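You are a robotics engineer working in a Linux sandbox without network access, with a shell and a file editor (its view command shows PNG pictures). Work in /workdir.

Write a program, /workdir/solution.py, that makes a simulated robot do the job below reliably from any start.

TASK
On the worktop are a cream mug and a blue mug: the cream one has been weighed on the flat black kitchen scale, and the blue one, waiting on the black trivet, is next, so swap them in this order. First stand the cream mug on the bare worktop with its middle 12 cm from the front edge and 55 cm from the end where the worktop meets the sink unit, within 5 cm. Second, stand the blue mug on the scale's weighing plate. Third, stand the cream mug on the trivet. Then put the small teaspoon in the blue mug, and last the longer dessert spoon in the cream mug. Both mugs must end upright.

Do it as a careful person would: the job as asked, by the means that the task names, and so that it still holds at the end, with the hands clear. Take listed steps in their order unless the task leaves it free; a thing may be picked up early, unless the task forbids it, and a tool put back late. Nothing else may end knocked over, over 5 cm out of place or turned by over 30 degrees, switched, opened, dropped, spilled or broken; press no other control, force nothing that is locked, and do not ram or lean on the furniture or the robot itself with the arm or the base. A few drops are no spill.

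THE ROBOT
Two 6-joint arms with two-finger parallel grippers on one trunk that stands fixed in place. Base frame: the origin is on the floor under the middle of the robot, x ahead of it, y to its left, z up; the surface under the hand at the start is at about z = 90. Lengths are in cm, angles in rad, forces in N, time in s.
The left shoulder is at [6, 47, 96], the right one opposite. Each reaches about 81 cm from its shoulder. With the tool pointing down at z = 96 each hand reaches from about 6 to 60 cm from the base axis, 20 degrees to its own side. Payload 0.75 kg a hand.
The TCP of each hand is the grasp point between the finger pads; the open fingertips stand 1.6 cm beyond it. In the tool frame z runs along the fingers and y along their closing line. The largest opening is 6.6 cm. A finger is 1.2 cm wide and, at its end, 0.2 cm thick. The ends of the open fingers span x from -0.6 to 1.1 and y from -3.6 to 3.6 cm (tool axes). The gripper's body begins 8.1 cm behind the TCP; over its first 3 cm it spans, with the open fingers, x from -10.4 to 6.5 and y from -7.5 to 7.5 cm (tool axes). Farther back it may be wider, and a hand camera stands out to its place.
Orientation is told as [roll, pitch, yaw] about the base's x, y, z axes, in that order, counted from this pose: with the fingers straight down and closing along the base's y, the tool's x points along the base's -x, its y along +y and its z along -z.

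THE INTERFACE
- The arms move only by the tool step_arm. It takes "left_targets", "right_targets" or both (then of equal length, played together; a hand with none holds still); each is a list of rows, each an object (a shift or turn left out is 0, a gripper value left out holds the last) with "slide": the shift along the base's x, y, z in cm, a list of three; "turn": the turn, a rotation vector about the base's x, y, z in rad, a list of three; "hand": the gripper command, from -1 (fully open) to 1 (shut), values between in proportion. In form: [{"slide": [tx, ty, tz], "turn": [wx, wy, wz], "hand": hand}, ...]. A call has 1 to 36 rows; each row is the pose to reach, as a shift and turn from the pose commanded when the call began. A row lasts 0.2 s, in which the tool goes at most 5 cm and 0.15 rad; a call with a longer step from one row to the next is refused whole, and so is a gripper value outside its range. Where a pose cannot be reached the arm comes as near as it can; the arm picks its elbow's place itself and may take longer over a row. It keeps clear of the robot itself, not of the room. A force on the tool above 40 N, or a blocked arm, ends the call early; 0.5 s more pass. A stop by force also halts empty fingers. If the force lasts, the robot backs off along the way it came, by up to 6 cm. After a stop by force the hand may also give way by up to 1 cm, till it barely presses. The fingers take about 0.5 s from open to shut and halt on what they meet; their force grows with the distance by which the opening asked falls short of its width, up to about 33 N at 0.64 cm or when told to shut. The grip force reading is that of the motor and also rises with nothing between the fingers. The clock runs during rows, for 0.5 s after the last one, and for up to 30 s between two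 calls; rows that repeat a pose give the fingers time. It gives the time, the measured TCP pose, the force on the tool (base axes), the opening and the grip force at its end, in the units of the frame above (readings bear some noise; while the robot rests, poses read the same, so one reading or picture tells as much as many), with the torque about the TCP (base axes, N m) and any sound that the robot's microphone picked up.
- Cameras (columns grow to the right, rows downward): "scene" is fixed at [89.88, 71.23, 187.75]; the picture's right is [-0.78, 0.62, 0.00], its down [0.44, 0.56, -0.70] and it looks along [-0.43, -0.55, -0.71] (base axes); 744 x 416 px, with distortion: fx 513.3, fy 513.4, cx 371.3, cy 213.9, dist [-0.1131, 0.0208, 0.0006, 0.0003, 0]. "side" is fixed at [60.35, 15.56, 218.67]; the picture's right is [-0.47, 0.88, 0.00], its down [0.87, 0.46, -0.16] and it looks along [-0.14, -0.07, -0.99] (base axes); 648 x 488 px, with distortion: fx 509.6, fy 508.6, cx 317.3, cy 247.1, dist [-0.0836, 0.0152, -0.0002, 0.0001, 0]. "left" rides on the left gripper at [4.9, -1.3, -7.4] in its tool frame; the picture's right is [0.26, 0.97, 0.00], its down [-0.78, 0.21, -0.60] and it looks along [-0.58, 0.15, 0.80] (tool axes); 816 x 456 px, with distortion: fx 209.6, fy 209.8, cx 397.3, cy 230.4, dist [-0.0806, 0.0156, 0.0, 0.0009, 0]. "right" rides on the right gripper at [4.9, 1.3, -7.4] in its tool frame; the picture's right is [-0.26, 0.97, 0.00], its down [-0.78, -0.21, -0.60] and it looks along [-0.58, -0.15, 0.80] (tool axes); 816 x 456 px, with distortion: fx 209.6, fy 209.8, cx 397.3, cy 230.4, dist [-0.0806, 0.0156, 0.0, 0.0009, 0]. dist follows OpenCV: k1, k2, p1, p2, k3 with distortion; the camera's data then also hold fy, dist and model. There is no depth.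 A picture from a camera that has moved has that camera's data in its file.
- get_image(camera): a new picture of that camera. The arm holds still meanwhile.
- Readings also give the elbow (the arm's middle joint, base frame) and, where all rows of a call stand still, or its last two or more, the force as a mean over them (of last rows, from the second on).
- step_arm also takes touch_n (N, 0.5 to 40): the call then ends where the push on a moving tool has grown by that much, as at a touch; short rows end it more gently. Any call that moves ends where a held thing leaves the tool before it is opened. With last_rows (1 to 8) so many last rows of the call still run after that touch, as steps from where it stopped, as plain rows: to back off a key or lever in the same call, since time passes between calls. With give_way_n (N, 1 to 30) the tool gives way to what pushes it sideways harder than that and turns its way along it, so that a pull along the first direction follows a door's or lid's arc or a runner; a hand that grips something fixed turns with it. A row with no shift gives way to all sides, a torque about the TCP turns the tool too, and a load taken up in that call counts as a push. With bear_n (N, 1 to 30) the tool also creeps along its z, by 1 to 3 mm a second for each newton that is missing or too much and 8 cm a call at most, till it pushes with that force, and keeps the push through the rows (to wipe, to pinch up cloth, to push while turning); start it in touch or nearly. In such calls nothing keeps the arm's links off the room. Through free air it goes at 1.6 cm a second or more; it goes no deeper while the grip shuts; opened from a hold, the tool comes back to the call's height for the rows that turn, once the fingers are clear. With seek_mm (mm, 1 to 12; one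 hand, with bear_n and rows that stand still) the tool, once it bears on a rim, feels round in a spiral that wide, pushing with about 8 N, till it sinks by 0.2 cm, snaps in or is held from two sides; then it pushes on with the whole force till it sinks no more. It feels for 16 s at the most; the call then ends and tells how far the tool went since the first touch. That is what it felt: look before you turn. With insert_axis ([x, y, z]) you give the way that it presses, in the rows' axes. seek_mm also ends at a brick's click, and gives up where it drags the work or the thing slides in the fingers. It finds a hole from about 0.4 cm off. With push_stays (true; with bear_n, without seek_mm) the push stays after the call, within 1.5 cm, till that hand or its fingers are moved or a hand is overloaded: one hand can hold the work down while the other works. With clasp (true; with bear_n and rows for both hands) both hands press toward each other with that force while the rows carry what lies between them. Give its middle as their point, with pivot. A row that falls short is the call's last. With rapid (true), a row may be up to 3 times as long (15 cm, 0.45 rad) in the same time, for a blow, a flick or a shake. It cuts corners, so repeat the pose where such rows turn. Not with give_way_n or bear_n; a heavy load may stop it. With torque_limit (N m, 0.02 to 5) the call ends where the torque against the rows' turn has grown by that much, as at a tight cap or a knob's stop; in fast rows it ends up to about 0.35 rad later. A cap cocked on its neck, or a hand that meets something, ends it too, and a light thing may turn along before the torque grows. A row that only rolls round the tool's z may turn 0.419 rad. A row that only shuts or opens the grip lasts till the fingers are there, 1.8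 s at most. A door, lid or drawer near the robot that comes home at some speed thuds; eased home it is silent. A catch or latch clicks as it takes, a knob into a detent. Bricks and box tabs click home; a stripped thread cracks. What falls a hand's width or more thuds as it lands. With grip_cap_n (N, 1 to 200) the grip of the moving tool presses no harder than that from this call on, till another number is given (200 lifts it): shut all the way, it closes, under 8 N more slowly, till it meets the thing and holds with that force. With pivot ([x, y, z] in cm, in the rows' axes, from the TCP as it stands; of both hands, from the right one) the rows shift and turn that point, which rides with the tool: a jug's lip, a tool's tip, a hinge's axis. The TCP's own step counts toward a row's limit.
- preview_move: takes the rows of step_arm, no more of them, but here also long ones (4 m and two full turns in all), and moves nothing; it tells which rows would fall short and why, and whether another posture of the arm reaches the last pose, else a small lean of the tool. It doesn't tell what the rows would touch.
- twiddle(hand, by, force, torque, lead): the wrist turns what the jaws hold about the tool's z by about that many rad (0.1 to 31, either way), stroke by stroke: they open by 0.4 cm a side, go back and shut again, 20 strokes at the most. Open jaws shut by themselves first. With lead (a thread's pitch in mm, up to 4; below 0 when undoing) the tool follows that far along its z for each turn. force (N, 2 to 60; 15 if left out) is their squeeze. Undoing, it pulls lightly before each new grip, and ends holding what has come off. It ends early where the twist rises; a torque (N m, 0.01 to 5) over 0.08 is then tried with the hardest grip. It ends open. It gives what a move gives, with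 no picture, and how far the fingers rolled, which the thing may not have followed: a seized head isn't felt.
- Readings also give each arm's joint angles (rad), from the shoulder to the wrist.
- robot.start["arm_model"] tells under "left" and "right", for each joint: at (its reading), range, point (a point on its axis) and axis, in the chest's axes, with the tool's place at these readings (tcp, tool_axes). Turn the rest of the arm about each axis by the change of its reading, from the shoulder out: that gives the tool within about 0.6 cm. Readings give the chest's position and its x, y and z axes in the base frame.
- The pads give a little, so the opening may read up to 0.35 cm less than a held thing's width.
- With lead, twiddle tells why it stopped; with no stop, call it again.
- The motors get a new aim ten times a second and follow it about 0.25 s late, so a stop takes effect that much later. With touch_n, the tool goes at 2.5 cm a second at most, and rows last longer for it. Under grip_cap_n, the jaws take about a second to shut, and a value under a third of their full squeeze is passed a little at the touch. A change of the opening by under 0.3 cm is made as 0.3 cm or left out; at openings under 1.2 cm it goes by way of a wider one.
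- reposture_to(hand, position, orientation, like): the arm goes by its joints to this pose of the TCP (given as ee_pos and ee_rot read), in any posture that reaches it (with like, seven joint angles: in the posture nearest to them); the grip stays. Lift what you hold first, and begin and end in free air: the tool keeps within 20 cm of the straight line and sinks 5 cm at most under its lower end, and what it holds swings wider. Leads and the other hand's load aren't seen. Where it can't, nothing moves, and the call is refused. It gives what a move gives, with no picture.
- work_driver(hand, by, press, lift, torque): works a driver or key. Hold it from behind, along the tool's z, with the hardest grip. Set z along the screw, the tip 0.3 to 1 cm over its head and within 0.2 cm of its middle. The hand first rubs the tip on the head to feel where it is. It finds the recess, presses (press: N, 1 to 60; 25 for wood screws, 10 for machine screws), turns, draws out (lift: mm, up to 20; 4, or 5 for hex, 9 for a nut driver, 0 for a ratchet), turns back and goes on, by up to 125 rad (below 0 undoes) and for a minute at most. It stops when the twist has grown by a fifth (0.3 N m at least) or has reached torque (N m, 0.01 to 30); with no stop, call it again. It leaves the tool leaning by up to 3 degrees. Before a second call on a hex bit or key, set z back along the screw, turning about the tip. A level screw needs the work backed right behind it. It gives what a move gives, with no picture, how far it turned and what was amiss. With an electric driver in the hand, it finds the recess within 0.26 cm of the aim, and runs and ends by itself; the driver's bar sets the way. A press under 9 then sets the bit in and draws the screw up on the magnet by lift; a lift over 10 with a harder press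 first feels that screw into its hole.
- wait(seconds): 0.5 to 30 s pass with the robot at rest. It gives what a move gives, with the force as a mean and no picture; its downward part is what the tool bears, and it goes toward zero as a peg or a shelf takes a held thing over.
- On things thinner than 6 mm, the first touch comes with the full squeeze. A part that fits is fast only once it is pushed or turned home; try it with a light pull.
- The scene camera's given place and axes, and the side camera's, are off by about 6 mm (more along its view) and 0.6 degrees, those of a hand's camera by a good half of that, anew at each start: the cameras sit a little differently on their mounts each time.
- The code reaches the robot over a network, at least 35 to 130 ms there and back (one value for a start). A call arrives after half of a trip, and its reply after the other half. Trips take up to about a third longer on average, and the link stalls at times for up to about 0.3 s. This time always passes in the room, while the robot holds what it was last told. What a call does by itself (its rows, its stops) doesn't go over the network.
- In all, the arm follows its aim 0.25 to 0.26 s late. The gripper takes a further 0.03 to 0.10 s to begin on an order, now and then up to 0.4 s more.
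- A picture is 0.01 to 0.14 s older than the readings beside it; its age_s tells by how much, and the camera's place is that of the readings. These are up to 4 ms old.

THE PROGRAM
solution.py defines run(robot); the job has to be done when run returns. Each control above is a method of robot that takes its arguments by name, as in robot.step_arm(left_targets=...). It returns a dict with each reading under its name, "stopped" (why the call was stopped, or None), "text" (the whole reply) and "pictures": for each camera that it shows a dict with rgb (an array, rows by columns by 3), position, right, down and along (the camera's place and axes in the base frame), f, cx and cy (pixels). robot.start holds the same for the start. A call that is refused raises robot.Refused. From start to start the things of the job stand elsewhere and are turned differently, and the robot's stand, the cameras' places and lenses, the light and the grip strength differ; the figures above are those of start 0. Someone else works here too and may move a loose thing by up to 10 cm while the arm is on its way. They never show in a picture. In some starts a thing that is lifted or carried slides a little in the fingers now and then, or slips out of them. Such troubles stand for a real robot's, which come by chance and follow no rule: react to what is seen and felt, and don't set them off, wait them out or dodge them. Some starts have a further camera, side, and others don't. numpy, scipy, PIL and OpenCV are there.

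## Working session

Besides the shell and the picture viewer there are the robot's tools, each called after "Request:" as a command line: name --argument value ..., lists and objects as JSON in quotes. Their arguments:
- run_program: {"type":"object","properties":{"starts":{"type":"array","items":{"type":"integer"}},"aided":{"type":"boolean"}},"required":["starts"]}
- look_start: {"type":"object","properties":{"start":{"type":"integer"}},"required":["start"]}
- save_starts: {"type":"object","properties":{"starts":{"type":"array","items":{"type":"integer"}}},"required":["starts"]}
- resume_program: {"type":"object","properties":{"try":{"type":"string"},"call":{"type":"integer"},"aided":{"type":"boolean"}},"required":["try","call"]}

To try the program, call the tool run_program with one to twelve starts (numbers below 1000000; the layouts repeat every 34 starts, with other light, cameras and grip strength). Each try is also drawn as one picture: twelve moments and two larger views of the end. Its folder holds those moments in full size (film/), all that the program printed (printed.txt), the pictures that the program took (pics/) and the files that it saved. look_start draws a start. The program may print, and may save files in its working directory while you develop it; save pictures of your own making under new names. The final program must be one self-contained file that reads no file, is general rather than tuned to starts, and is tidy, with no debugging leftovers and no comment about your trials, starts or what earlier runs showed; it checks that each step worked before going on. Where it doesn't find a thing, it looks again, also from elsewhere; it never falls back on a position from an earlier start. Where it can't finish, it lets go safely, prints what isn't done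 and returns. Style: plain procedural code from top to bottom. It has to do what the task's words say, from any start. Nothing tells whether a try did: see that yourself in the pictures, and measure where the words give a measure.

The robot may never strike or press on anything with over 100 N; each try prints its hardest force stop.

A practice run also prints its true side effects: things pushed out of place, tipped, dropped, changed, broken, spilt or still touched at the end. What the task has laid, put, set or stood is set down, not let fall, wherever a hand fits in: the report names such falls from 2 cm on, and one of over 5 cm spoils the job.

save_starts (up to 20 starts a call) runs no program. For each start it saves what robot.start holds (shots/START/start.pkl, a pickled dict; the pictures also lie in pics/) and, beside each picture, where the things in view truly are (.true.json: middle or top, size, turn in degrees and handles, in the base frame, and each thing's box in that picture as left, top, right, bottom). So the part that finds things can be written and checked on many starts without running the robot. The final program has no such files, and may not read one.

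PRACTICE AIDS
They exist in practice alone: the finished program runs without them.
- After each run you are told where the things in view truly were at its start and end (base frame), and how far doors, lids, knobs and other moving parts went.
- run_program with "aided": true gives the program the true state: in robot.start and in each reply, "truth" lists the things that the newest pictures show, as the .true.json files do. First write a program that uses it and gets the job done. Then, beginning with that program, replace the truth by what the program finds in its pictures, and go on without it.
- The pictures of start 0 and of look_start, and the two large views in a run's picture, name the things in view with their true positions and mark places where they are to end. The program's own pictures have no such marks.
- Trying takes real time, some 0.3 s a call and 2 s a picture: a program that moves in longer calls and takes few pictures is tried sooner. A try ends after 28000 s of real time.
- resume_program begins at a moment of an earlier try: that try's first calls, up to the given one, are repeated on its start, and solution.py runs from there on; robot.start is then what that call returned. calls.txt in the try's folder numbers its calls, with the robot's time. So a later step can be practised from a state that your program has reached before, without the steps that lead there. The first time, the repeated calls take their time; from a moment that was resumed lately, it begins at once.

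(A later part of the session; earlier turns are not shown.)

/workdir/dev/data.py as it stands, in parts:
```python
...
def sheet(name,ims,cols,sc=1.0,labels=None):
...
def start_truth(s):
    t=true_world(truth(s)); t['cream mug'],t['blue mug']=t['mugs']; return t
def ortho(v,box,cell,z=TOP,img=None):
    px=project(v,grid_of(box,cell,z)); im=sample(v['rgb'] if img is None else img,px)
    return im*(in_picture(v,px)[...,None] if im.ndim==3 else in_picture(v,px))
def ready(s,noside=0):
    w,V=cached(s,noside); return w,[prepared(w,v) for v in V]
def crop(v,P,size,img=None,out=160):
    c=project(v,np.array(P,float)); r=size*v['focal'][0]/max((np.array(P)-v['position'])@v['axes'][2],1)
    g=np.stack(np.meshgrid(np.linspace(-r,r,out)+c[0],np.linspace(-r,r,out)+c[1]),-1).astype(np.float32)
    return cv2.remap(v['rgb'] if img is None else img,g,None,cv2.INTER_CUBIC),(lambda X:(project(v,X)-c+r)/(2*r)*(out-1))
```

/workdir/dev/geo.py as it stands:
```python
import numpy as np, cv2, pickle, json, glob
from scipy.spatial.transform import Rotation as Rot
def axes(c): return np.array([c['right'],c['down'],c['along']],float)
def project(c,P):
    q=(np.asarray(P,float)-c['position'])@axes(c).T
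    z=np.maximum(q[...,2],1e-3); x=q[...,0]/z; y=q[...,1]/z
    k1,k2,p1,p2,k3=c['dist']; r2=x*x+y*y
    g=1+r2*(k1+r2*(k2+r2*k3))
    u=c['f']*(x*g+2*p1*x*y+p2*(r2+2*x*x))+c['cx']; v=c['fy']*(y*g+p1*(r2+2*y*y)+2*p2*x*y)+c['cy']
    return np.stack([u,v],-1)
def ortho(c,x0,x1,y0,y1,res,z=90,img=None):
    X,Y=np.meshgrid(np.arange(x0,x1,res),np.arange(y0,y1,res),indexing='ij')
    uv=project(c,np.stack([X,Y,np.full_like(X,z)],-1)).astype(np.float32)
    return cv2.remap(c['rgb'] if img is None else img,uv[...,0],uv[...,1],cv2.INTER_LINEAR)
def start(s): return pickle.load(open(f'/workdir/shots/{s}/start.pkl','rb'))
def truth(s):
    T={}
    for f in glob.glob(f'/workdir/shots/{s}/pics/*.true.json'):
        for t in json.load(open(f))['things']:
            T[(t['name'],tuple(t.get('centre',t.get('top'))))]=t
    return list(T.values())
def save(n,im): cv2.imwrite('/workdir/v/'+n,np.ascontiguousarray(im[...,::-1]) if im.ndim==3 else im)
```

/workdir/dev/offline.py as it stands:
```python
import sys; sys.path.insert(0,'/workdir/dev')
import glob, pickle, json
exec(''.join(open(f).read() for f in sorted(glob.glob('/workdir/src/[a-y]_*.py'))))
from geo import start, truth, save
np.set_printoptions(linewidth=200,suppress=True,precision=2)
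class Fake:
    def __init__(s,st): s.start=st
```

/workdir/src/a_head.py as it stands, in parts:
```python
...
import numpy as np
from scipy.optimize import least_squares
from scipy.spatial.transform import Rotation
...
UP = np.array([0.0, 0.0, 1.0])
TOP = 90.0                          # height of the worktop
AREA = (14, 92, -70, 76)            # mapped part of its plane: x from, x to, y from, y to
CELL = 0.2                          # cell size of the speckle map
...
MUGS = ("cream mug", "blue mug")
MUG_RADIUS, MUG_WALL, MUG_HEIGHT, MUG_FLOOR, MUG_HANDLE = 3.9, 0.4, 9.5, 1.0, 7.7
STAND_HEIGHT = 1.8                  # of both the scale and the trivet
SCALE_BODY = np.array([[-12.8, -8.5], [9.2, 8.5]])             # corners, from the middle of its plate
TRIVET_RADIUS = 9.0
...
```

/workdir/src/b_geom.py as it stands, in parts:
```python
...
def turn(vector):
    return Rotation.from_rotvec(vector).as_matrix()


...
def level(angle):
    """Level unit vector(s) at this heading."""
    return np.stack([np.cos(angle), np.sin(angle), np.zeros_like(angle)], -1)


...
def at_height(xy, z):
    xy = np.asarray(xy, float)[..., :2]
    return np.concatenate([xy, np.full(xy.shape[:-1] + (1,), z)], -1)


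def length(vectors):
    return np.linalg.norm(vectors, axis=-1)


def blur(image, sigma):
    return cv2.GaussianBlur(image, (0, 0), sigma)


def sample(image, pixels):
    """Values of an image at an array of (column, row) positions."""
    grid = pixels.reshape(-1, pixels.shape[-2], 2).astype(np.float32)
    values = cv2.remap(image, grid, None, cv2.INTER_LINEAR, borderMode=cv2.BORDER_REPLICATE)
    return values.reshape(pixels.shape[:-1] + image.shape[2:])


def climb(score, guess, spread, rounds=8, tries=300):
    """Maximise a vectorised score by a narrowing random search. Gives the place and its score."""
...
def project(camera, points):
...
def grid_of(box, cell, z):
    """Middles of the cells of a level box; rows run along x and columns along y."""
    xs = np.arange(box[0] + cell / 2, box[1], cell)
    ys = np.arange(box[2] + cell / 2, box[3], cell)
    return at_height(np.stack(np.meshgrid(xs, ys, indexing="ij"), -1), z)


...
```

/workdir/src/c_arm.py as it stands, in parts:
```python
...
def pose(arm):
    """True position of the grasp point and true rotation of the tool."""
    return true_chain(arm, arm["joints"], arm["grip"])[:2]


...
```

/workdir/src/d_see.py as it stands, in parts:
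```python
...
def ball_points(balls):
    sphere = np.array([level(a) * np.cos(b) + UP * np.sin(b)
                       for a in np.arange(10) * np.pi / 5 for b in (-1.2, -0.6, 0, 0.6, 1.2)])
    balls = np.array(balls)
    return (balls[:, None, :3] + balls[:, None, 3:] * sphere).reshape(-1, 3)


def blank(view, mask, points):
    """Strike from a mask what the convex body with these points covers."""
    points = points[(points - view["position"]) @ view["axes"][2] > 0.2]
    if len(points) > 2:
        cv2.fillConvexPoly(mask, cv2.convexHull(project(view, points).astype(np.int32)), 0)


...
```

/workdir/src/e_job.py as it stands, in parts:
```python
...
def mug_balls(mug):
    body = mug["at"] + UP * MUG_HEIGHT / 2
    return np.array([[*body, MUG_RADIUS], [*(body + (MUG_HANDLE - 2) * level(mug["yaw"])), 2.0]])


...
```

View /workdir/v/c.png

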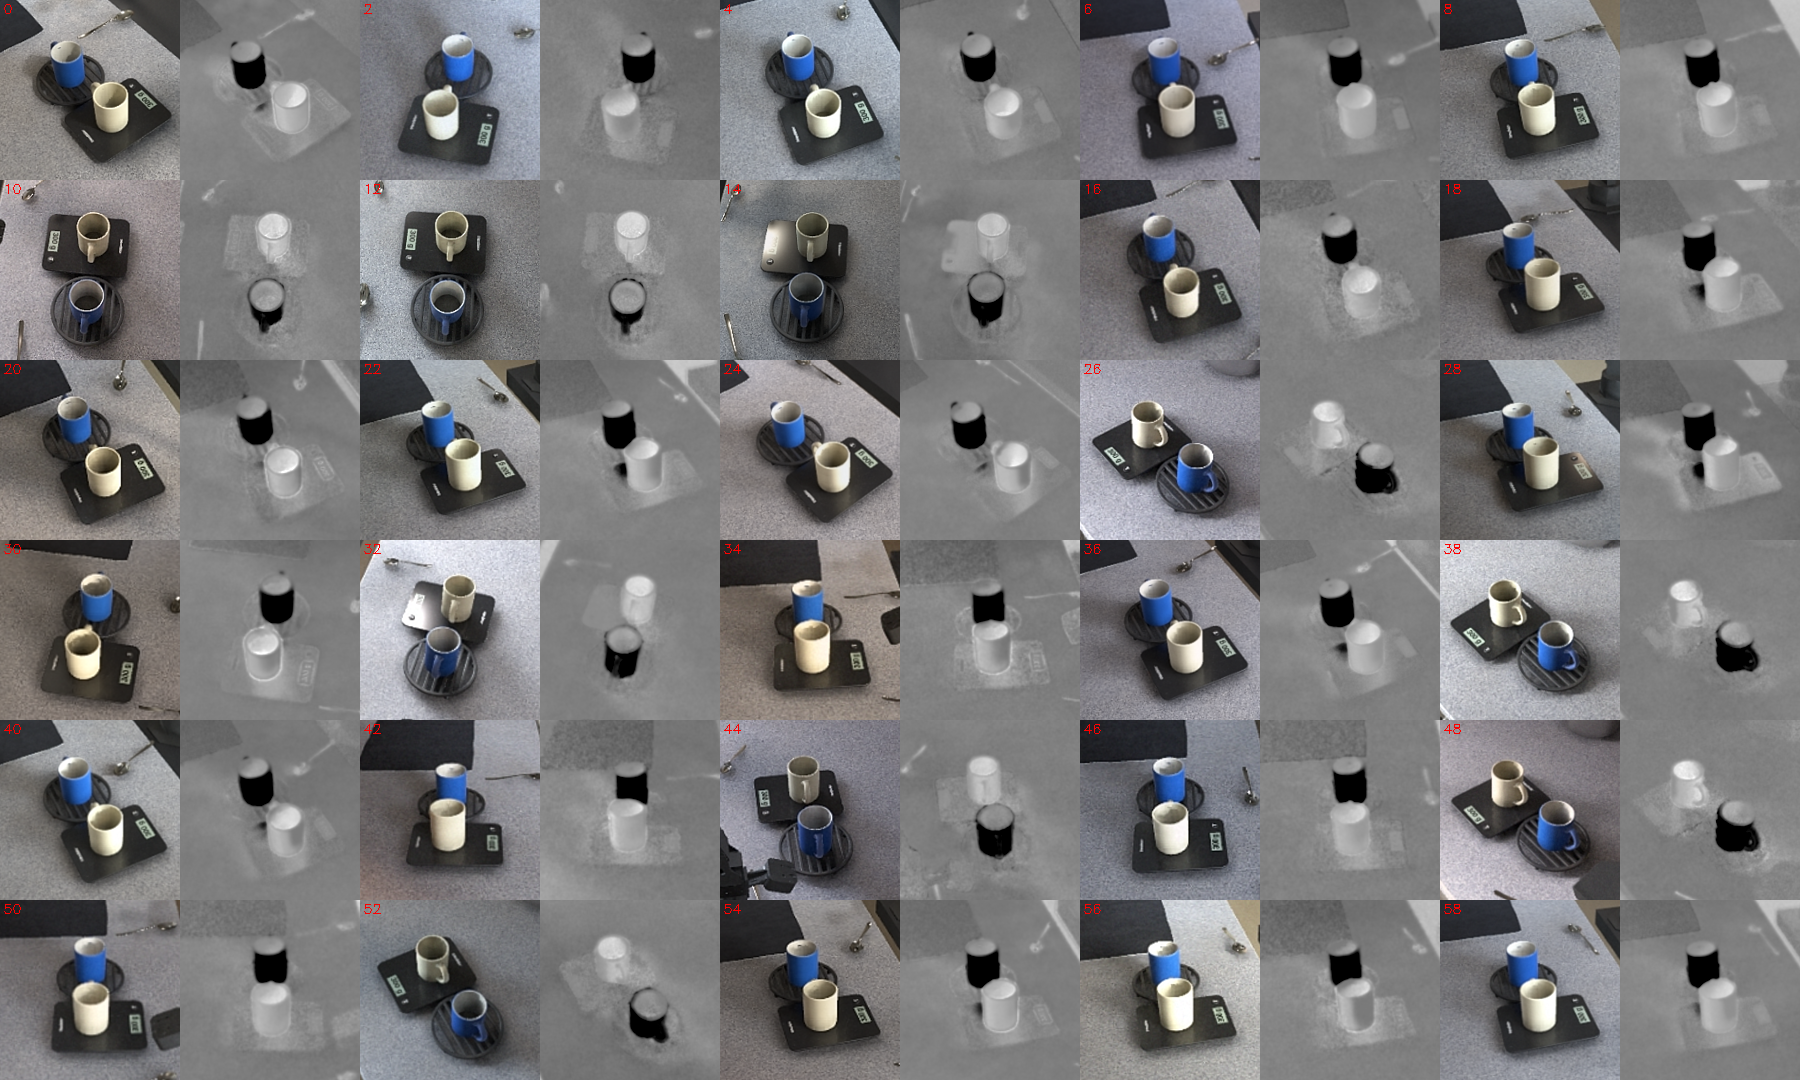

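```bash
cd /workdir && sed -i 's/grid = pixels.reshape(-1, pixels.shape\[-2\], 2)/grid = pixels.reshape(len(pixels), -1, 2)/' src/b_geom.py && cat > /tmp/s.py <<'E'
import sys; sys.path.insert(0,'/workdir/dev')
from data import *
def worktop_evidence(view, box):
    pixels = project(view, grid_of(box, CELL, TOP))
    colour, free = sample(view["colour"], pixels), sample(view["free"], pixels)
    grain = np.abs(colour[..., 0] - blur(colour[..., 0], 2))
    grain = cv2.medianBlur(cv2.medianBlur(grain, 5), 5)
    smooth = blur(colour, 1.5)
    odd = length(smooth / [0.7, 0.14, 0.14])
    like = (odd<1)&(free>0.5)
    g=np.median(grain[like])
    return np.clip(2-2*odd, -1, 1)*free, np.clip(grain/g*3-1.5,-1,1)*free
ims=[]
for s in (3,21,30,34,42):
    w,V=ready(s)
    for k in (0,2):
        v=V[k]; box=(14,60,-10,76)
        a,b=worktop_evidence(v,box)
        ims+=[ortho(v,box,CELL)[::-1,::-1],128+a[::-1,::-1]*127,128+b[::-1,::-1]*127]
sheet('o1.png',ims,6,0.72)
E
python /tmp/s.py
```

```text
(no output)
```

View /workdir/v/o1.png

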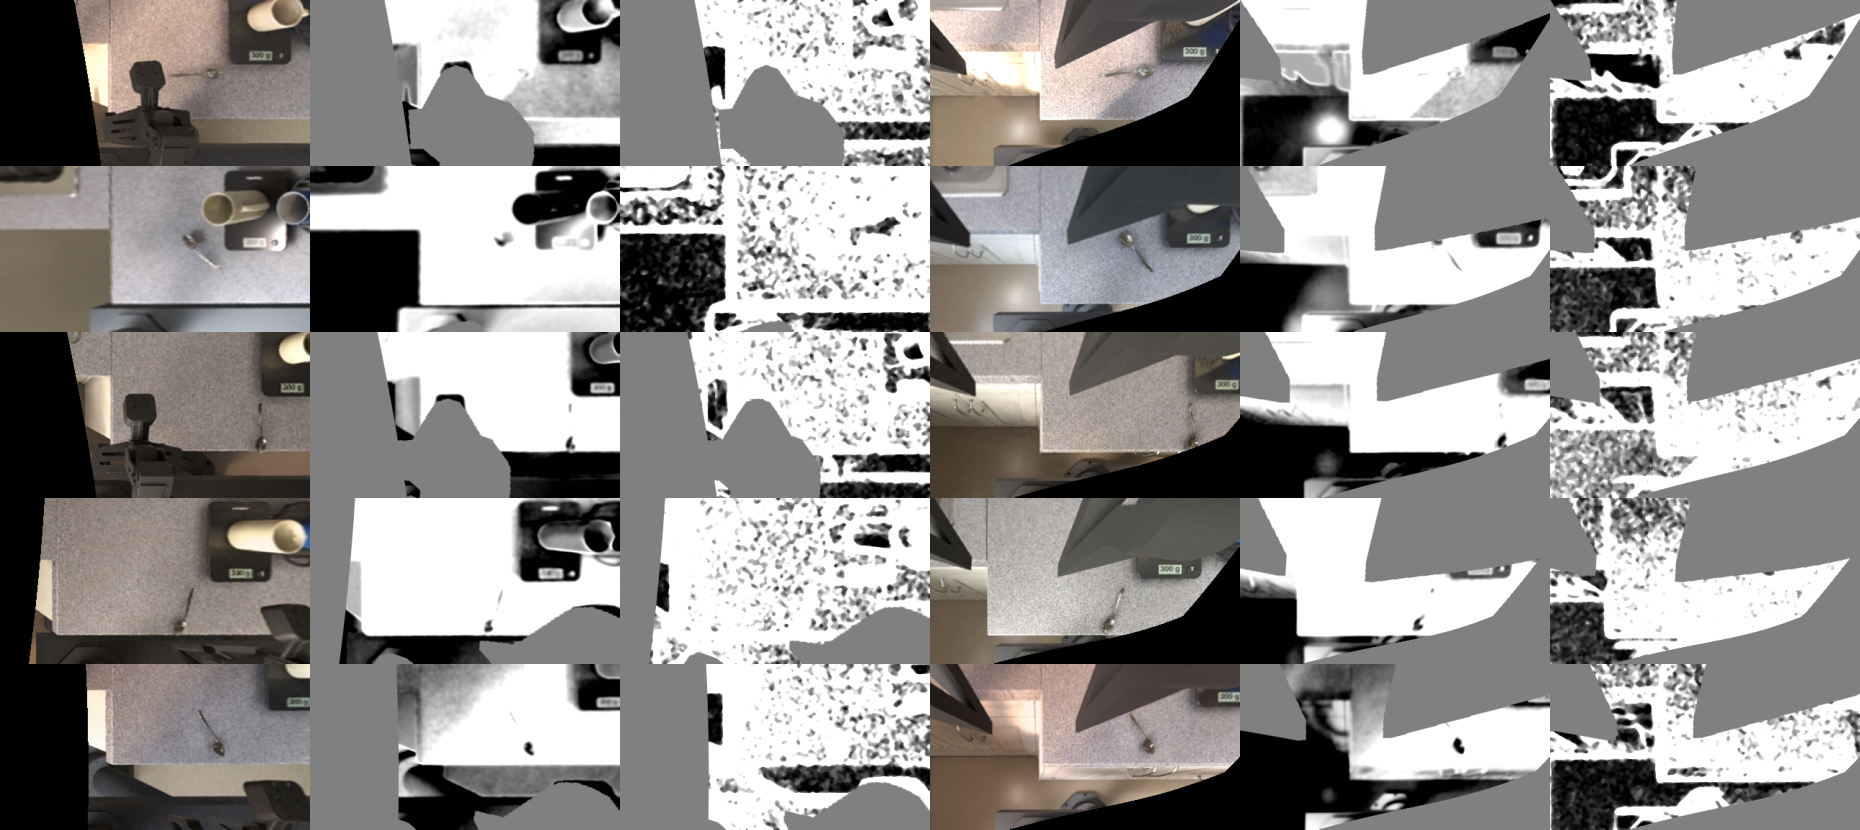

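```bash
cd /workdir && cat >> src/d_see.py <<'E'


def steps_across(view, free, lines, gap):
    """Mean change of colour from the right to the left of short lines in space, and whether each is in sight."""
    pixels = project(view, lines)
    along = np.gradient(pixels, axis=-2)
    normal = gap * along[..., ::-1] * [1, -1] / (length(along)[..., None] + 1e-6)
    steps = sample(view["colour"], pixels + normal) - sample(view["colour"], pixels - normal)
    return steps.mean(-2), sample(free, pixels).min(-1)


def sharpness(steps):
    """How plainly colour steps stand out from the grain, from 0 to 1."""
    strength = (steps ** 2) @ np.array([1 / 0.2, 1 / 0.06, 1 / 0.06], np.float32) ** 2
    return strength / (1 + strength)


def first_line(views, lines):
    """Index of the first of these parallel lines that shows as an edge in the views, or None."""
    steps, seen = zip(*(steps_across(view, view["free"], lines, 1.3) for view in views))
    share = np.sum(sharpness(np.array(steps)) * seen, (0, 2)) / (np.sum(seen, (0, 2)) + 3)
    if share.max() < 0.35:
        return None
    first = np.argmax(share > 0.75 * share.max())
    return first + np.argmax(share[first:first + 5])


def locate_worktop(world, views):
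    """Find the front edge of the worktop, and the end at the sink unit."""
    across = grid_of((AREA[0], 42, -48, 36), 0.2, TOP)[::-1].reshape(140, -1, 20, 3)
    edge = first_line(views, across)
    if edge is None:
        return False
    world["edge"] = across[edge, 0, 0, 0]
    along = grid_of((world["edge"] + 1, world["edge"] + 37, 26, AREA[3]), 0.2, TOP).swapaxes(0, 1).reshape(250, -1, 20, 3)
    end = first_line(views, along)
    if end is not None:
        world["end"] = along[end, 0, 0, 1]
    return end is not None
E
cat > /tmp/s.py <<'E'
import sys; sys.path.insert(0,'/workdir/dev')
from data import *
def prof(views,lines):
    steps, seen = zip(*(steps_across(view, view["free"], lines, 1.3) for view in views))
    return np.sum(sharpness(np.array(steps)) * seen, (0, 2)) / (np.sum(seen, (0, 2)) + 3)
R=[]
for s in range(60):
  for n in (0,1):
    w,V=ready(s,n); T=start_truth(s)
    ok=locate_worktop(w,V)
    across = grid_of((AREA[0], 42, -48, 36), 0.2, TOP)[::-1].reshape(140, -1, 20, 3); p=prof(V,across); x=across[:,0,0,0]-T['edge']
    along = grid_of((T["edge"] + 1, T["edge"] + 37, 26, AREA[3]), 0.2, TOP).swapaxes(0, 1).reshape(250, -1, 20, 3); q=prof(V,along); y=along[:,0,0,1]-T['end']
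    R.append([s,n,w.get('edge',99)-T['edge'],w.get('end',99)-T['end'],p[abs(x)<0.8].max(),p[x>1.2].max(),p[x<-1.2].max(),q[abs(y)<0.8].max(),q[y<-1.2].max(),q[y>1.2].max()])
R=np.array(R); print(R.min(0)); print(R.max(0)); print(np.median(R,0)); print(R[(np.abs(R[:,2:4]).max(1)>0.7)|(R[:,7]<0.45)|(R[:,4]<0.5)])
E
python /tmp/s.py
```

```text
[ 0.    0.   -5.9  -1.3   0.39  0.04  0.11  0.23  0.02  0.06]
[59.    1.    0.5  59.    0.91  0.31  0.75  0.66  0.63  0.3 ]
[29.5   0.5  -0.1   0.1   0.8   0.17  0.44  0.48  0.06  0.15]
[[ 2.    1.   -0.3   0.3   0.72  0.15  0.65  0.35  0.09  0.13]
 [ 3.    1.   -0.3   0.1   0.75  0.16  0.46  0.38  0.09  0.16]
 [ 4.    1.   -0.5   0.1   0.84  0.14  0.61  0.39  0.08  0.09]
 [ 5.    1.   -0.1  44.    0.74  0.14  0.5   0.27  0.21  0.1 ]
 [ 6.    1.   -0.3   0.3   0.81  0.17  0.4   0.36  0.06  0.11]
 [ 7.    0.   -0.1   0.5   0.72  0.12  0.47  0.42  0.02  0.09]
 [ 7.    1.   -0.3  54.    0.68  0.12  0.57  0.25  0.03  0.12]
 [ 8.    0.   -0.1   0.1   0.57  0.04  0.54  0.42  0.02  0.28]
 [ 8.    1.   -0.3  54.    0.51  0.05  0.39  0.23  0.02  0.21]
 [ 9.    1.    0.1  -0.9   0.83  0.19  0.41  0.43  0.39  0.23]
 [10.    1.    0.1  -0.9   0.87  0.19  0.42  0.6   0.35  0.21]
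 [12.    1.   -0.7   0.1   0.61  0.15  0.47  0.52  0.05  0.21]
 [15.    1.   -0.7  -1.3   0.63  0.12  0.39  0.42  0.63  0.25]
 [16.    1.    0.1   0.1   0.82  0.14  0.45  0.41  0.15  0.06]
 [17.    0.   -0.1  -0.7   0.7   0.19  0.45  0.59  0.18  0.17]
 [17.    1.   -0.1  -0.9   0.57  0.23  0.64  0.51  0.25  0.14]
 [19.    1.    0.1   0.1   0.86  0.17  0.19  0.44  0.1   0.11]
 [21.    1.   -0.5   0.1   0.86  0.2   0.49  0.38  0.04  0.3 ]
 [22.    1.   -0.5  49.    0.74  0.13  0.57  0.27  0.03  0.1 ]
 [23.    0.    0.1  -0.7   0.88  0.16  0.36  0.43  0.07  0.1 ]
 [23.    1.    0.3  49.    0.79  0.2   0.14  0.3   0.07  0.17]
 [24.    1.   -0.1  49.    0.78  0.13  0.38  0.32  0.03  0.09]
 [25.    1.   -0.5  -0.5   0.84  0.23  0.49  0.35  0.05  0.1 ]
 [26.    0.   -0.3  -0.9   0.66  0.2   0.41  0.66  0.31  0.09]
 [26.    1.   -0.3  -0.9   0.55  0.27  0.51  0.55  0.53  0.13]
 [27.    1.   -0.1  -0.1   0.87  0.24  0.38  0.4   0.04  0.08]
 [28.    1.    0.1   0.3   0.85  0.27  0.43  0.43  0.06  0.21]
 [29.    1.    0.3   0.1   0.82  0.27  0.23  0.44  0.04  0.15]
 [30.    1.   -0.1   0.3   0.77  0.11  0.65  0.37  0.07  0.14]
 [31.    0.    0.3  -0.5   0.8   0.15  0.32  0.37  0.03  0.15]
 [31.    1.    0.5  49.    0.72  0.23  0.29  0.26  0.03  0.19]
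 [34.    1.    0.3  -0.1   0.73  0.16  0.32  0.36  0.09  0.19]
 [36.    0.   -0.5  -0.1   0.82  0.19  0.32  0.44  0.05  0.11]
 [36.    1.   -0.5  59.    0.8   0.17  0.41  0.26  0.04  0.11]
 [37.    1.   -0.3  54.    0.82  0.18  0.36  0.34  0.03  0.2 ]
 [38.    1.   -0.3   0.1   0.61  0.18  0.53  0.45  0.1   0.28]
 [39.    0.   -0.1  -0.7   0.73  0.16  0.65  0.54  0.18  0.15]
 [39.    1.   -0.1  -0.7   0.72  0.13  0.65  0.4   0.25  0.21]
 [41.    0.   -0.1  -0.3   0.79  0.15  0.4   0.41  0.02  0.13]
 [41.    1.   -0.1  54.    0.79  0.11  0.44  0.25  0.02  0.18]
 [42.    0.   -0.1  -0.1   0.57  0.06  0.41  0.4   0.03  0.23]
 [42.    1.    0.1  54.    0.5   0.1   0.42  0.33  0.03  0.29]
 [43.    0.    0.1  -0.7   0.84  0.21  0.43  0.46  0.03  0.1 ]
 [43.    1.    0.3  -0.9   0.87  0.23  0.11  0.37  0.03  0.14]
 [46.    0.   -0.5  -0.1   0.71  0.17  0.42  0.42  0.02  0.15]
 [46.    1.   -0.7  54.    0.67  0.16  0.42  0.26  0.02  0.22]
 [47.    1.   -0.3  59.    0.87  0.15  0.33  0.31  0.05  0.2 ]
 [48.    1.   -5.9  -0.3   0.39  0.31  0.72  0.44  0.14  0.09]
 [49.    1.   -0.3  -0.9   0.71  0.08  0.73  0.49  0.39  0.14]
 [50.    1.   -0.3   0.1   0.75  0.15  0.5   0.35  0.13  0.19]
 [53.    1.   -0.1  49.    0.82  0.19  0.19  0.33  0.05  0.08]
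 [54.    1.   -0.5  34.    0.81  0.17  0.52  0.31  0.13  0.25]
 [55.    1.   -0.1   0.3   0.84  0.21  0.4   0.41  0.05  0.2 ]
 [56.    1.   -0.3  49.    0.71  0.13  0.45  0.34  0.03  0.2 ]
 [57.    0.    0.1  -0.9   0.84  0.15  0.28  0.48  0.2   0.09]
 [57.    1.   -0.1  -0.9   0.79  0.18  0.32  0.41  0.21  0.19]
 [58.    0.   -0.3  -0.3   0.77  0.14  0.3   0.4   0.04  0.15]
 [58.    1.   -0.5  49.    0.74  0.12  0.4   0.31  0.03  0.23]]
```

```bash
cd /workdir && cat > /tmp/s.py <<'E'
import sys; sys.path.insert(0,'/workdir/dev')
from data import *
from scipy.ndimage import maximum_filter1d
def prof(views,lines):
    steps, seen = zip(*(steps_across(view, view["free"], lines, 1.3) for view in views))
    sharp = sharpness(1.5*np.array(steps)) * seen
    wide = maximum_filter1d(sharp,5,axis=1)
    runs=wide.sum(0)/np.maximum(np.sum(seen,0),1)
    runs[np.sum(seen,0)<1]=np.nan
    return np.nan_to_num(np.nanpercentile(runs,35,axis=1))*(np.isfinite(runs).sum(1)>=3), sharp.sum((0,2))
import warnings; warnings.simplefilter('ignore')
R=[]
for s in range(60):
  for n in (0,1):
    w,V=ready(s,n); T=start_truth(s)
    across = grid_of((AREA[0], 42, -48, 36), 0.2, TOP)[::-1].reshape(140, -1, 30, 3); p,_=prof(V,across); x=across[:,0,0,0]-T['edge']
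    along = grid_of((T["edge"] + 1, T["edge"] + 41, 26, AREA[3]), 0.2, TOP).swapaxes(0, 1).reshape(250, -1, 25, 3); q,_=prof(V,along); y=along[:,0,0,1]-T['end']
    R.append([s,n,p[abs(x)<0.8].max(),p[x>1.3].max(),q[abs(y)<0.8].max(),q[y<-1.5].max(),q[y>1.5].max()])
R=np.array(R); print(R.min(0)); print(R.max(0)); print(np.median(R,0)); print(R[(R[:,2]<0.6)|(R[:,3]>0.25)|(R[:,4]<0.4)|(R[:,5]>0.25)])
E
python /tmp/s.py
```

```text
[0.   0.   0.79 0.04 0.37 0.05 0.03]
[59.    1.    0.99  0.47  0.91  0.9   0.51]
[29.5   0.5   0.96  0.08  0.76  0.1   0.12]
[[ 1.    0.    0.97  0.28  0.88  0.17  0.35]
 [ 1.    1.    0.95  0.28  0.84  0.25  0.46]
 [ 8.    1.    0.8   0.05  0.37  0.06  0.18]
 [ 9.    0.    0.97  0.23  0.72  0.31  0.16]
 [ 9.    1.    0.97  0.13  0.66  0.6   0.23]
 [10.    0.    0.98  0.15  0.91  0.55  0.28]
 [10.    1.    0.98  0.13  0.9   0.55  0.39]
 [12.    1.    0.87  0.05  0.71  0.31  0.31]
 [14.    1.    0.99  0.1   0.87  0.37  0.46]
 [15.    0.    0.91  0.05  0.9   0.45  0.3 ]
 [15.    1.    0.89  0.05  0.88  0.9   0.45]
 [17.    0.    0.92  0.1   0.85  0.35  0.14]
 [17.    1.    0.9   0.15  0.81  0.59  0.14]
 [20.    1.    0.92  0.26  0.83  0.07  0.09]
 [23.    0.    0.98  0.06  0.73  0.4   0.05]
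 [26.    0.    0.95  0.09  0.89  0.78  0.04]
 [26.    1.    0.91  0.12  0.9   0.76  0.32]
 [29.    0.    0.97  0.4   0.84  0.06  0.14]
 [29.    1.    0.98  0.39  0.76  0.06  0.25]
 [31.    1.    0.97  0.47  0.56  0.09  0.19]
 [32.    0.    0.95  0.06  0.78  0.35  0.13]
 [32.    1.    0.93  0.06  0.74  0.55  0.07]
 [34.    1.    0.98  0.31  0.61  0.08  0.09]
 [35.    0.    0.93  0.07  0.87  0.26  0.33]
 [39.    0.    0.89  0.06  0.81  0.32  0.06]
 [39.    1.    0.91  0.07  0.76  0.42  0.05]
 [44.    0.    0.96  0.14  0.84  0.26  0.2 ]
 [44.    1.    0.97  0.12  0.8   0.37  0.36]
 [45.    1.    0.91  0.2   0.81  0.31  0.26]
 [48.    1.    0.83  0.26  0.73  0.35  0.1 ]
 [49.    0.    0.93  0.05  0.86  0.28  0.08]
 [49.    1.    0.92  0.05  0.83  0.7   0.15]
 [51.    0.    0.97  0.1   0.86  0.27  0.36]
 [51.    1.    0.95  0.25  0.84  0.44  0.42]
 [57.    0.    0.97  0.07  0.8   0.58  0.06]
 [57.    1.    0.96  0.07  0.75  0.51  0.45]]
```

```bash
cd /workdir && python - <<'E'
p='src/d_see.py'; s=open(p).read()
i=s.index('def first_line')
s=s[:i]+'''def first_edge(views, lines):
    """The middle of the first of these parallel lines that shows as an edge along most of its length, or None."""
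    steps, seen = zip(*(steps_across(view, view["free"], lines, 1.2) for view in views))
    sharp = sharpness(1.5 * np.array(steps)) * seen
    pieces = (maximum_filter1d(sharp, 5, axis=1).sum(0) + 0.1) / (np.sum(seen, 0) + 0.3)
    plain = np.percentile(pieces, 35, axis=1)
    if plain.max() < 0.45:
        return None
    first = np.argmax(plain > 0.8 * plain.max())
    near = slice(max(first - 3, 0), first + 12)
    return np.average(lines[near].mean((1, 2)), 0, sharp[:, near].sum((0, 2)) ** 3)


def locate_worktop(world, views):
    """Find the front edge of the worktop, and its end at the sink unit."""
    edge = first_edge(views, grid_of((AREA[0], 42, -48, 36), 0.2, TOP)[::-1].reshape(140, -1, 30, 3))
    if edge is None:
        return False
    lines = grid_of((0, 40, 26, AREA[3]), 0.2, TOP).swapaxes(0, 1).reshape(250, -1, 25, 3)
    end = first_edge(views, lines + [edge[0] + 1, 0, 0])
    if end is not None:
        world["edge"], world["end"] = edge[0], end[1]
    return end is not None
'''
open(p,'w').write(s)
p='src/a_head.py'; s=open(p).read()
s=s.replace("from scipy.optimize","from scipy.ndimage import maximum_filter1d\nfrom scipy.optimize")
open(p,'w').write(s)
E
cat > /tmp/s.py <<'E'
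import sys; sys.path.insert(0,'/workdir/dev')
from data import *
R=[]
for s in range(60):
  for n in (0,1):
    w,V=ready(s,n); T=start_truth(s)
    ok=locate_worktop(w,V)
    R.append([s,n,w.get('edge',99)-T['edge'],w.get('end',99)-T['end']])
R=np.array(R); print(R.min(0)); print(R.max(0)); print(np.median(R,0)); print(R[(np.abs(R[:,2:4]).max(1)>0.6)])
E
python /tmp/s.py
```

```text
[ 0.    0.   -0.74 -1.  ]
[59.  1. 77. 59.]
[29.5   0.5  -0.12 -0.02]
[[ 4.    1.   -0.62 -0.04]
 [ 7.    1.   72.   54.  ]
 [ 8.    1.   67.   54.  ]
 [ 9.    1.    0.16 -0.72]
 [15.    1.   -0.64 -1.  ]
 [17.    1.   -0.36 -0.67]
 [21.    1.   -0.65  0.49]
 [22.    1.   -0.74 -0.23]
 [26.    0.   -0.32 -0.66]
 [26.    1.   77.   39.  ]
 [34.    1.   77.   39.  ]
 [36.    1.   72.   59.  ]
 [38.    1.   77.   49.  ]
 [43.    1.    0.37 -0.67]
 [44.    1.   77.   39.  ]
 [49.    1.   -0.38 -0.63]
 [50.    1.   77.   39.  ]
 [57.    0.    0.02 -0.66]
 [57.    1.    0.04 -0.74]]
```

```bash
cd /workdir && python - <<'E'
p='src/d_see.py'; s=open(p).read()
s=s.replace('''    pieces = (maximum_filter1d(sharp, 5, axis=1).sum(0) + 0.1) / (np.sum(seen, 0) + 0.3)
    plain = np.percentile(pieces, 35, axis=1)
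    if plain.max() < 0.45:
        return None
''','''    pieces = maximum_filter1d(sharp, 5, axis=1).sum(0) / np.maximum(np.sum(seen, 0), 1)
    plain = np.minimum(pieces, 0.7).sum(1) / (np.max(seen, 0).sum(1) + 1)
    DBG.append((lines.mean((1,2)),plain))
    if plain.max() < 0.33:
        return None
''')
open(p,'w').write(s)
E
cat > /tmp/s.py <<'E'
import sys; sys.path.insert(0,'/workdir/dev')
import offline; offline.DBG=DBG=[]
from data import *
R=[]
for s in range(60):
  for n in (0,1):
    w,V=ready(s,n); T=start_truth(s); DBG.clear()
    ok=locate_worktop(w,V)
    x=DBG[0][0][:,0]-T['edge']; p=DBG[0][1]; y=DBG[1][0][:,1]-T['end']; q=DBG[1][1]
    R.append([s,n,w.get('edge',99)-T['edge'],w.get('end',99)-T['end'],p[abs(x)<1].max(),p[x>2].max(),q[abs(y)<1].max(),q[y<-2.5].max(),q[y>2.5].max()])
R=np.array(R); print(R.min(0)); print(R.max(0)); print(np.median(R,0)); print(R[(np.abs(R[:,2:4]).max(1)>0.7)|(R[:,7]>0.6*R[:,6])|(R[:,5]>0.6*R[:,4])])
E
python /tmp/s.py
```

```text
[ 0.    0.   -0.68 -1.    0.61  0.1   0.43  0.05  0.07]
[59.    1.    0.42  0.73  0.7   0.36  0.79  0.34  0.41]
[29.5   0.5  -0.13 -0.03  0.65  0.24  0.62  0.1   0.22]
[[ 8.    1.   -0.16  0.73  0.65  0.11  0.43  0.06  0.21]
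 [ 9.    1.    0.23 -0.72  0.65  0.26  0.59  0.27  0.35]
 [15.    1.   -0.64 -1.    0.65  0.17  0.62  0.17  0.38]
 [26.    1.   -0.33 -0.9   0.7   0.32  0.63  0.16  0.25]
 [57.    1.    0.04 -0.74  0.65  0.27  0.61  0.11  0.33]]
```

```bash
cd /workdir && python - <<'E'
p='src/d_see.py'; s=open(p).read()
s=s.replace("    DBG.append((lines.mean((1,2)),plain))\n","")
s=s.replace('''    return steps.mean(-2), sample(free, pixels).min(-1)
''','''    return steps.mean(-2), sample(free, pixels).min(-1)
''')
s+='''

def free_of_mugs(world, view, names):
    """The mask of a view without what these mugs hide."""
    free = view["free"].copy()
    for mug in (world["things"][name] for name in names if name in world["things"]):
        ring = (MUG_RADIUS + 0.4) * level(np.arange(16) * np.pi / 8)
        blank(view, free, mug["at"] + np.r_[ring, ring + (MUG_HEIGHT + 0.4) * UP])
        blank(view, free, ball_points(mug_balls(mug)[1] + np.outer([-2, 2.5], [0, 0, 1, 0])))
    return free


def search_places(world, name, cell):
    """Level places at which to look for a thing: first close to where it was, then all over the worktop."""
    if name in world["things"]:
        x, y = world["things"][name]["at"][:2]
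        yield grid_of((x - 2.5, x + 2.5, y - 2.5, y + 2.5), cell, TOP).reshape(-1, 3)
    yield grid_of((world["edge"], world["edge"] + 48, world["end"] - 100, world["end"]), cell, TOP).reshape(-1, 3)


def placed(points, poses):
    """Points turned by the yaw and moved to the x and y of each pose."""
    turned = np.einsum("nij,...j->n...i", turn(poses[:, 2:] * UP), points)
    return turned + at_height(poses, 0).reshape(-1, *[1] * (points.ndim - 1), 3)


def stand_outline(name):
    """The upper edge of the scale or the trivet as short lines, counterclockwise."""
    angles = np.linspace(0, 2 * np.pi, 80, endpoint=False)
    if name == "trivet":
        return (TRIVET_RADIUS * level(angles)).reshape(16, 5, 3)
    (x0, y0), (x1, y1) = SCALE_BODY
    corners = at_height([[x0, y0], [x1, y0], [x1, y1], [x0, y1], [x0, y0]], 0)
    return np.concatenate([np.linspace(a, b, 24)[2:-2] for a, b in zip(corners, corners[1:])]).reshape(16, 5, 3)


def locate_stand(world, name, views):
    """Find the scale or the trivet as a dark shape on the worktop."""
    outline, things = stand_outline(name), world["things"]
    outward = np.cross(np.gradient(outline, axis=1), UP)
    outward /= length(outward)[..., None]
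    masks = [free_of_mugs(world, view, MUGS) for view in views]

    def evidence(poses, gap):
        total, count = 0, 0
        for view, free in zip(views, masks):
            rim = placed(outline, poses) + (TOP + STAND_HEIGHT - 0.2) * UP
            away = placed(outline + outward, poses) + (TOP + STAND_HEIGHT - 0.2) * UP - rim
            facing_camera = np.sum((view["position"] - rim) * away, -1, keepdims=True) > 0
            rim = rim - facing_camera * (STAND_HEIGHT - 0.6) * UP
            inner, outer = project(view, rim - gap * away), project(view, rim + gap * away)
            darker = (sample(view["colour"][..., 0], outer) - sample(view["colour"][..., 0], inner)).mean(-1)
            seen = (sample(free, inner) * sample(free, outer)).min(-1)
            total, count = total + (np.tanh(darker / 0.7) * seen).sum(-1), count + seen.sum(-1)
        return total / (count + 4)

    for places in search_places(world, name, 1.5):
        poses = at_height(places, things[name]["yaw"] if name in things else 0.0)
        best = poses[np.argmax(evidence(poses, 1.5))]
        best, _ = climb(lambda trials: evidence(trials, 0.8), best, [0.8, 0.8, 0.1], rounds=3, tries=100)
        best, score = climb(lambda trials: evidence(trials, 0.3), best, [0.3, 0.3, 0.03], rounds=4, tries=100)
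        DBG.append((name, best, score))
        if score > 0.35:
            things[name] = {"at": at_height(best, TOP + STAND_HEIGHT), "yaw": best[2]}
            return True
    return False
'''
open(p,'w').write(s)
E
sed -i 's/^class Fake:/DBG=[]\nclass Fake:/' dev/offline.py
cat > /tmp/s.py <<'E'
import sys,time; sys.path.insert(0,'/workdir/dev')
from data import *
R=[]
for s in range(60):
  for n in (0,1):
    w,V=ready(s,n); T=start_truth(s); DBG.clear(); w.update(edge=T['edge'],end=T['end'],things={}); t=time.time()
    r=[s,n]
    for name in('scale','trivet'):
        locate_stand(w,name,V); _,b,sc=DBG[-1]; r+=[*(b[:2]-T[name]['at'][:2]),np.degrees(b[2])*(name=='scale'),sc]
    R.append(r+[time.time()-t])
R=np.array(R); print(R.min(0)); print(R.max(0)); print(np.median(R,0)); print(R[(np.abs(R[:,[2,3,6,7]]).max(1)>0.7)|(R[:,5]<0.4)|(R[:,9]<0.4)])
E
python /tmp/s.py
```

```text
[  0.     0.    -0.34 -55.16  -5.27   0.19  -8.16 -37.51  -0.     0.14   0.46]
[59.    1.   19.9   0.91  3.61  0.48 19.81 18.35 -0.    0.33  1.22]
[29.5   0.5   0.06 -0.34 -0.9   0.37  0.09 -0.27  0.    0.26  0.88]
[[ 0.    0.    0.46 ... -0.    0.33  1.2 ]
 [ 0.    1.    0.46 ...  0.    0.33  0.89]
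 [ 1.    0.    0.42 ... -0.    0.3   1.14]
 ...
 [58.    1.   -0.13 ... -0.    0.26  0.46]
 [59.    0.    0.07 ... -0.    0.28  0.63]
 [59.    1.    0.2  ... -0.    0.26  0.47]]
```

```bash
cd /workdir && cat > /tmp/s.py <<'E'
import sys,time; sys.path.insert(0,'/workdir/dev')
from data import *
ims=[]
for s in (0,21):
    w,V=ready(s,0); T=start_truth(s)
    for v in V[:2]+V[3:]:
        im,f=crop(v,(T['scale']['at']+T['trivet']['at'])/2,22,out=600)
        for name in('scale','trivet'):
            for p in f(stand_outline(name).reshape(-1,3)+T[name]['at']): cv2.circle(im,tuple(p.round().astype(int)),1,(255,0,0),-1)
        ims.append(im)
sheet('c.png',ims,3)
E
python /tmp/s.py
```

```text
(no output)
```

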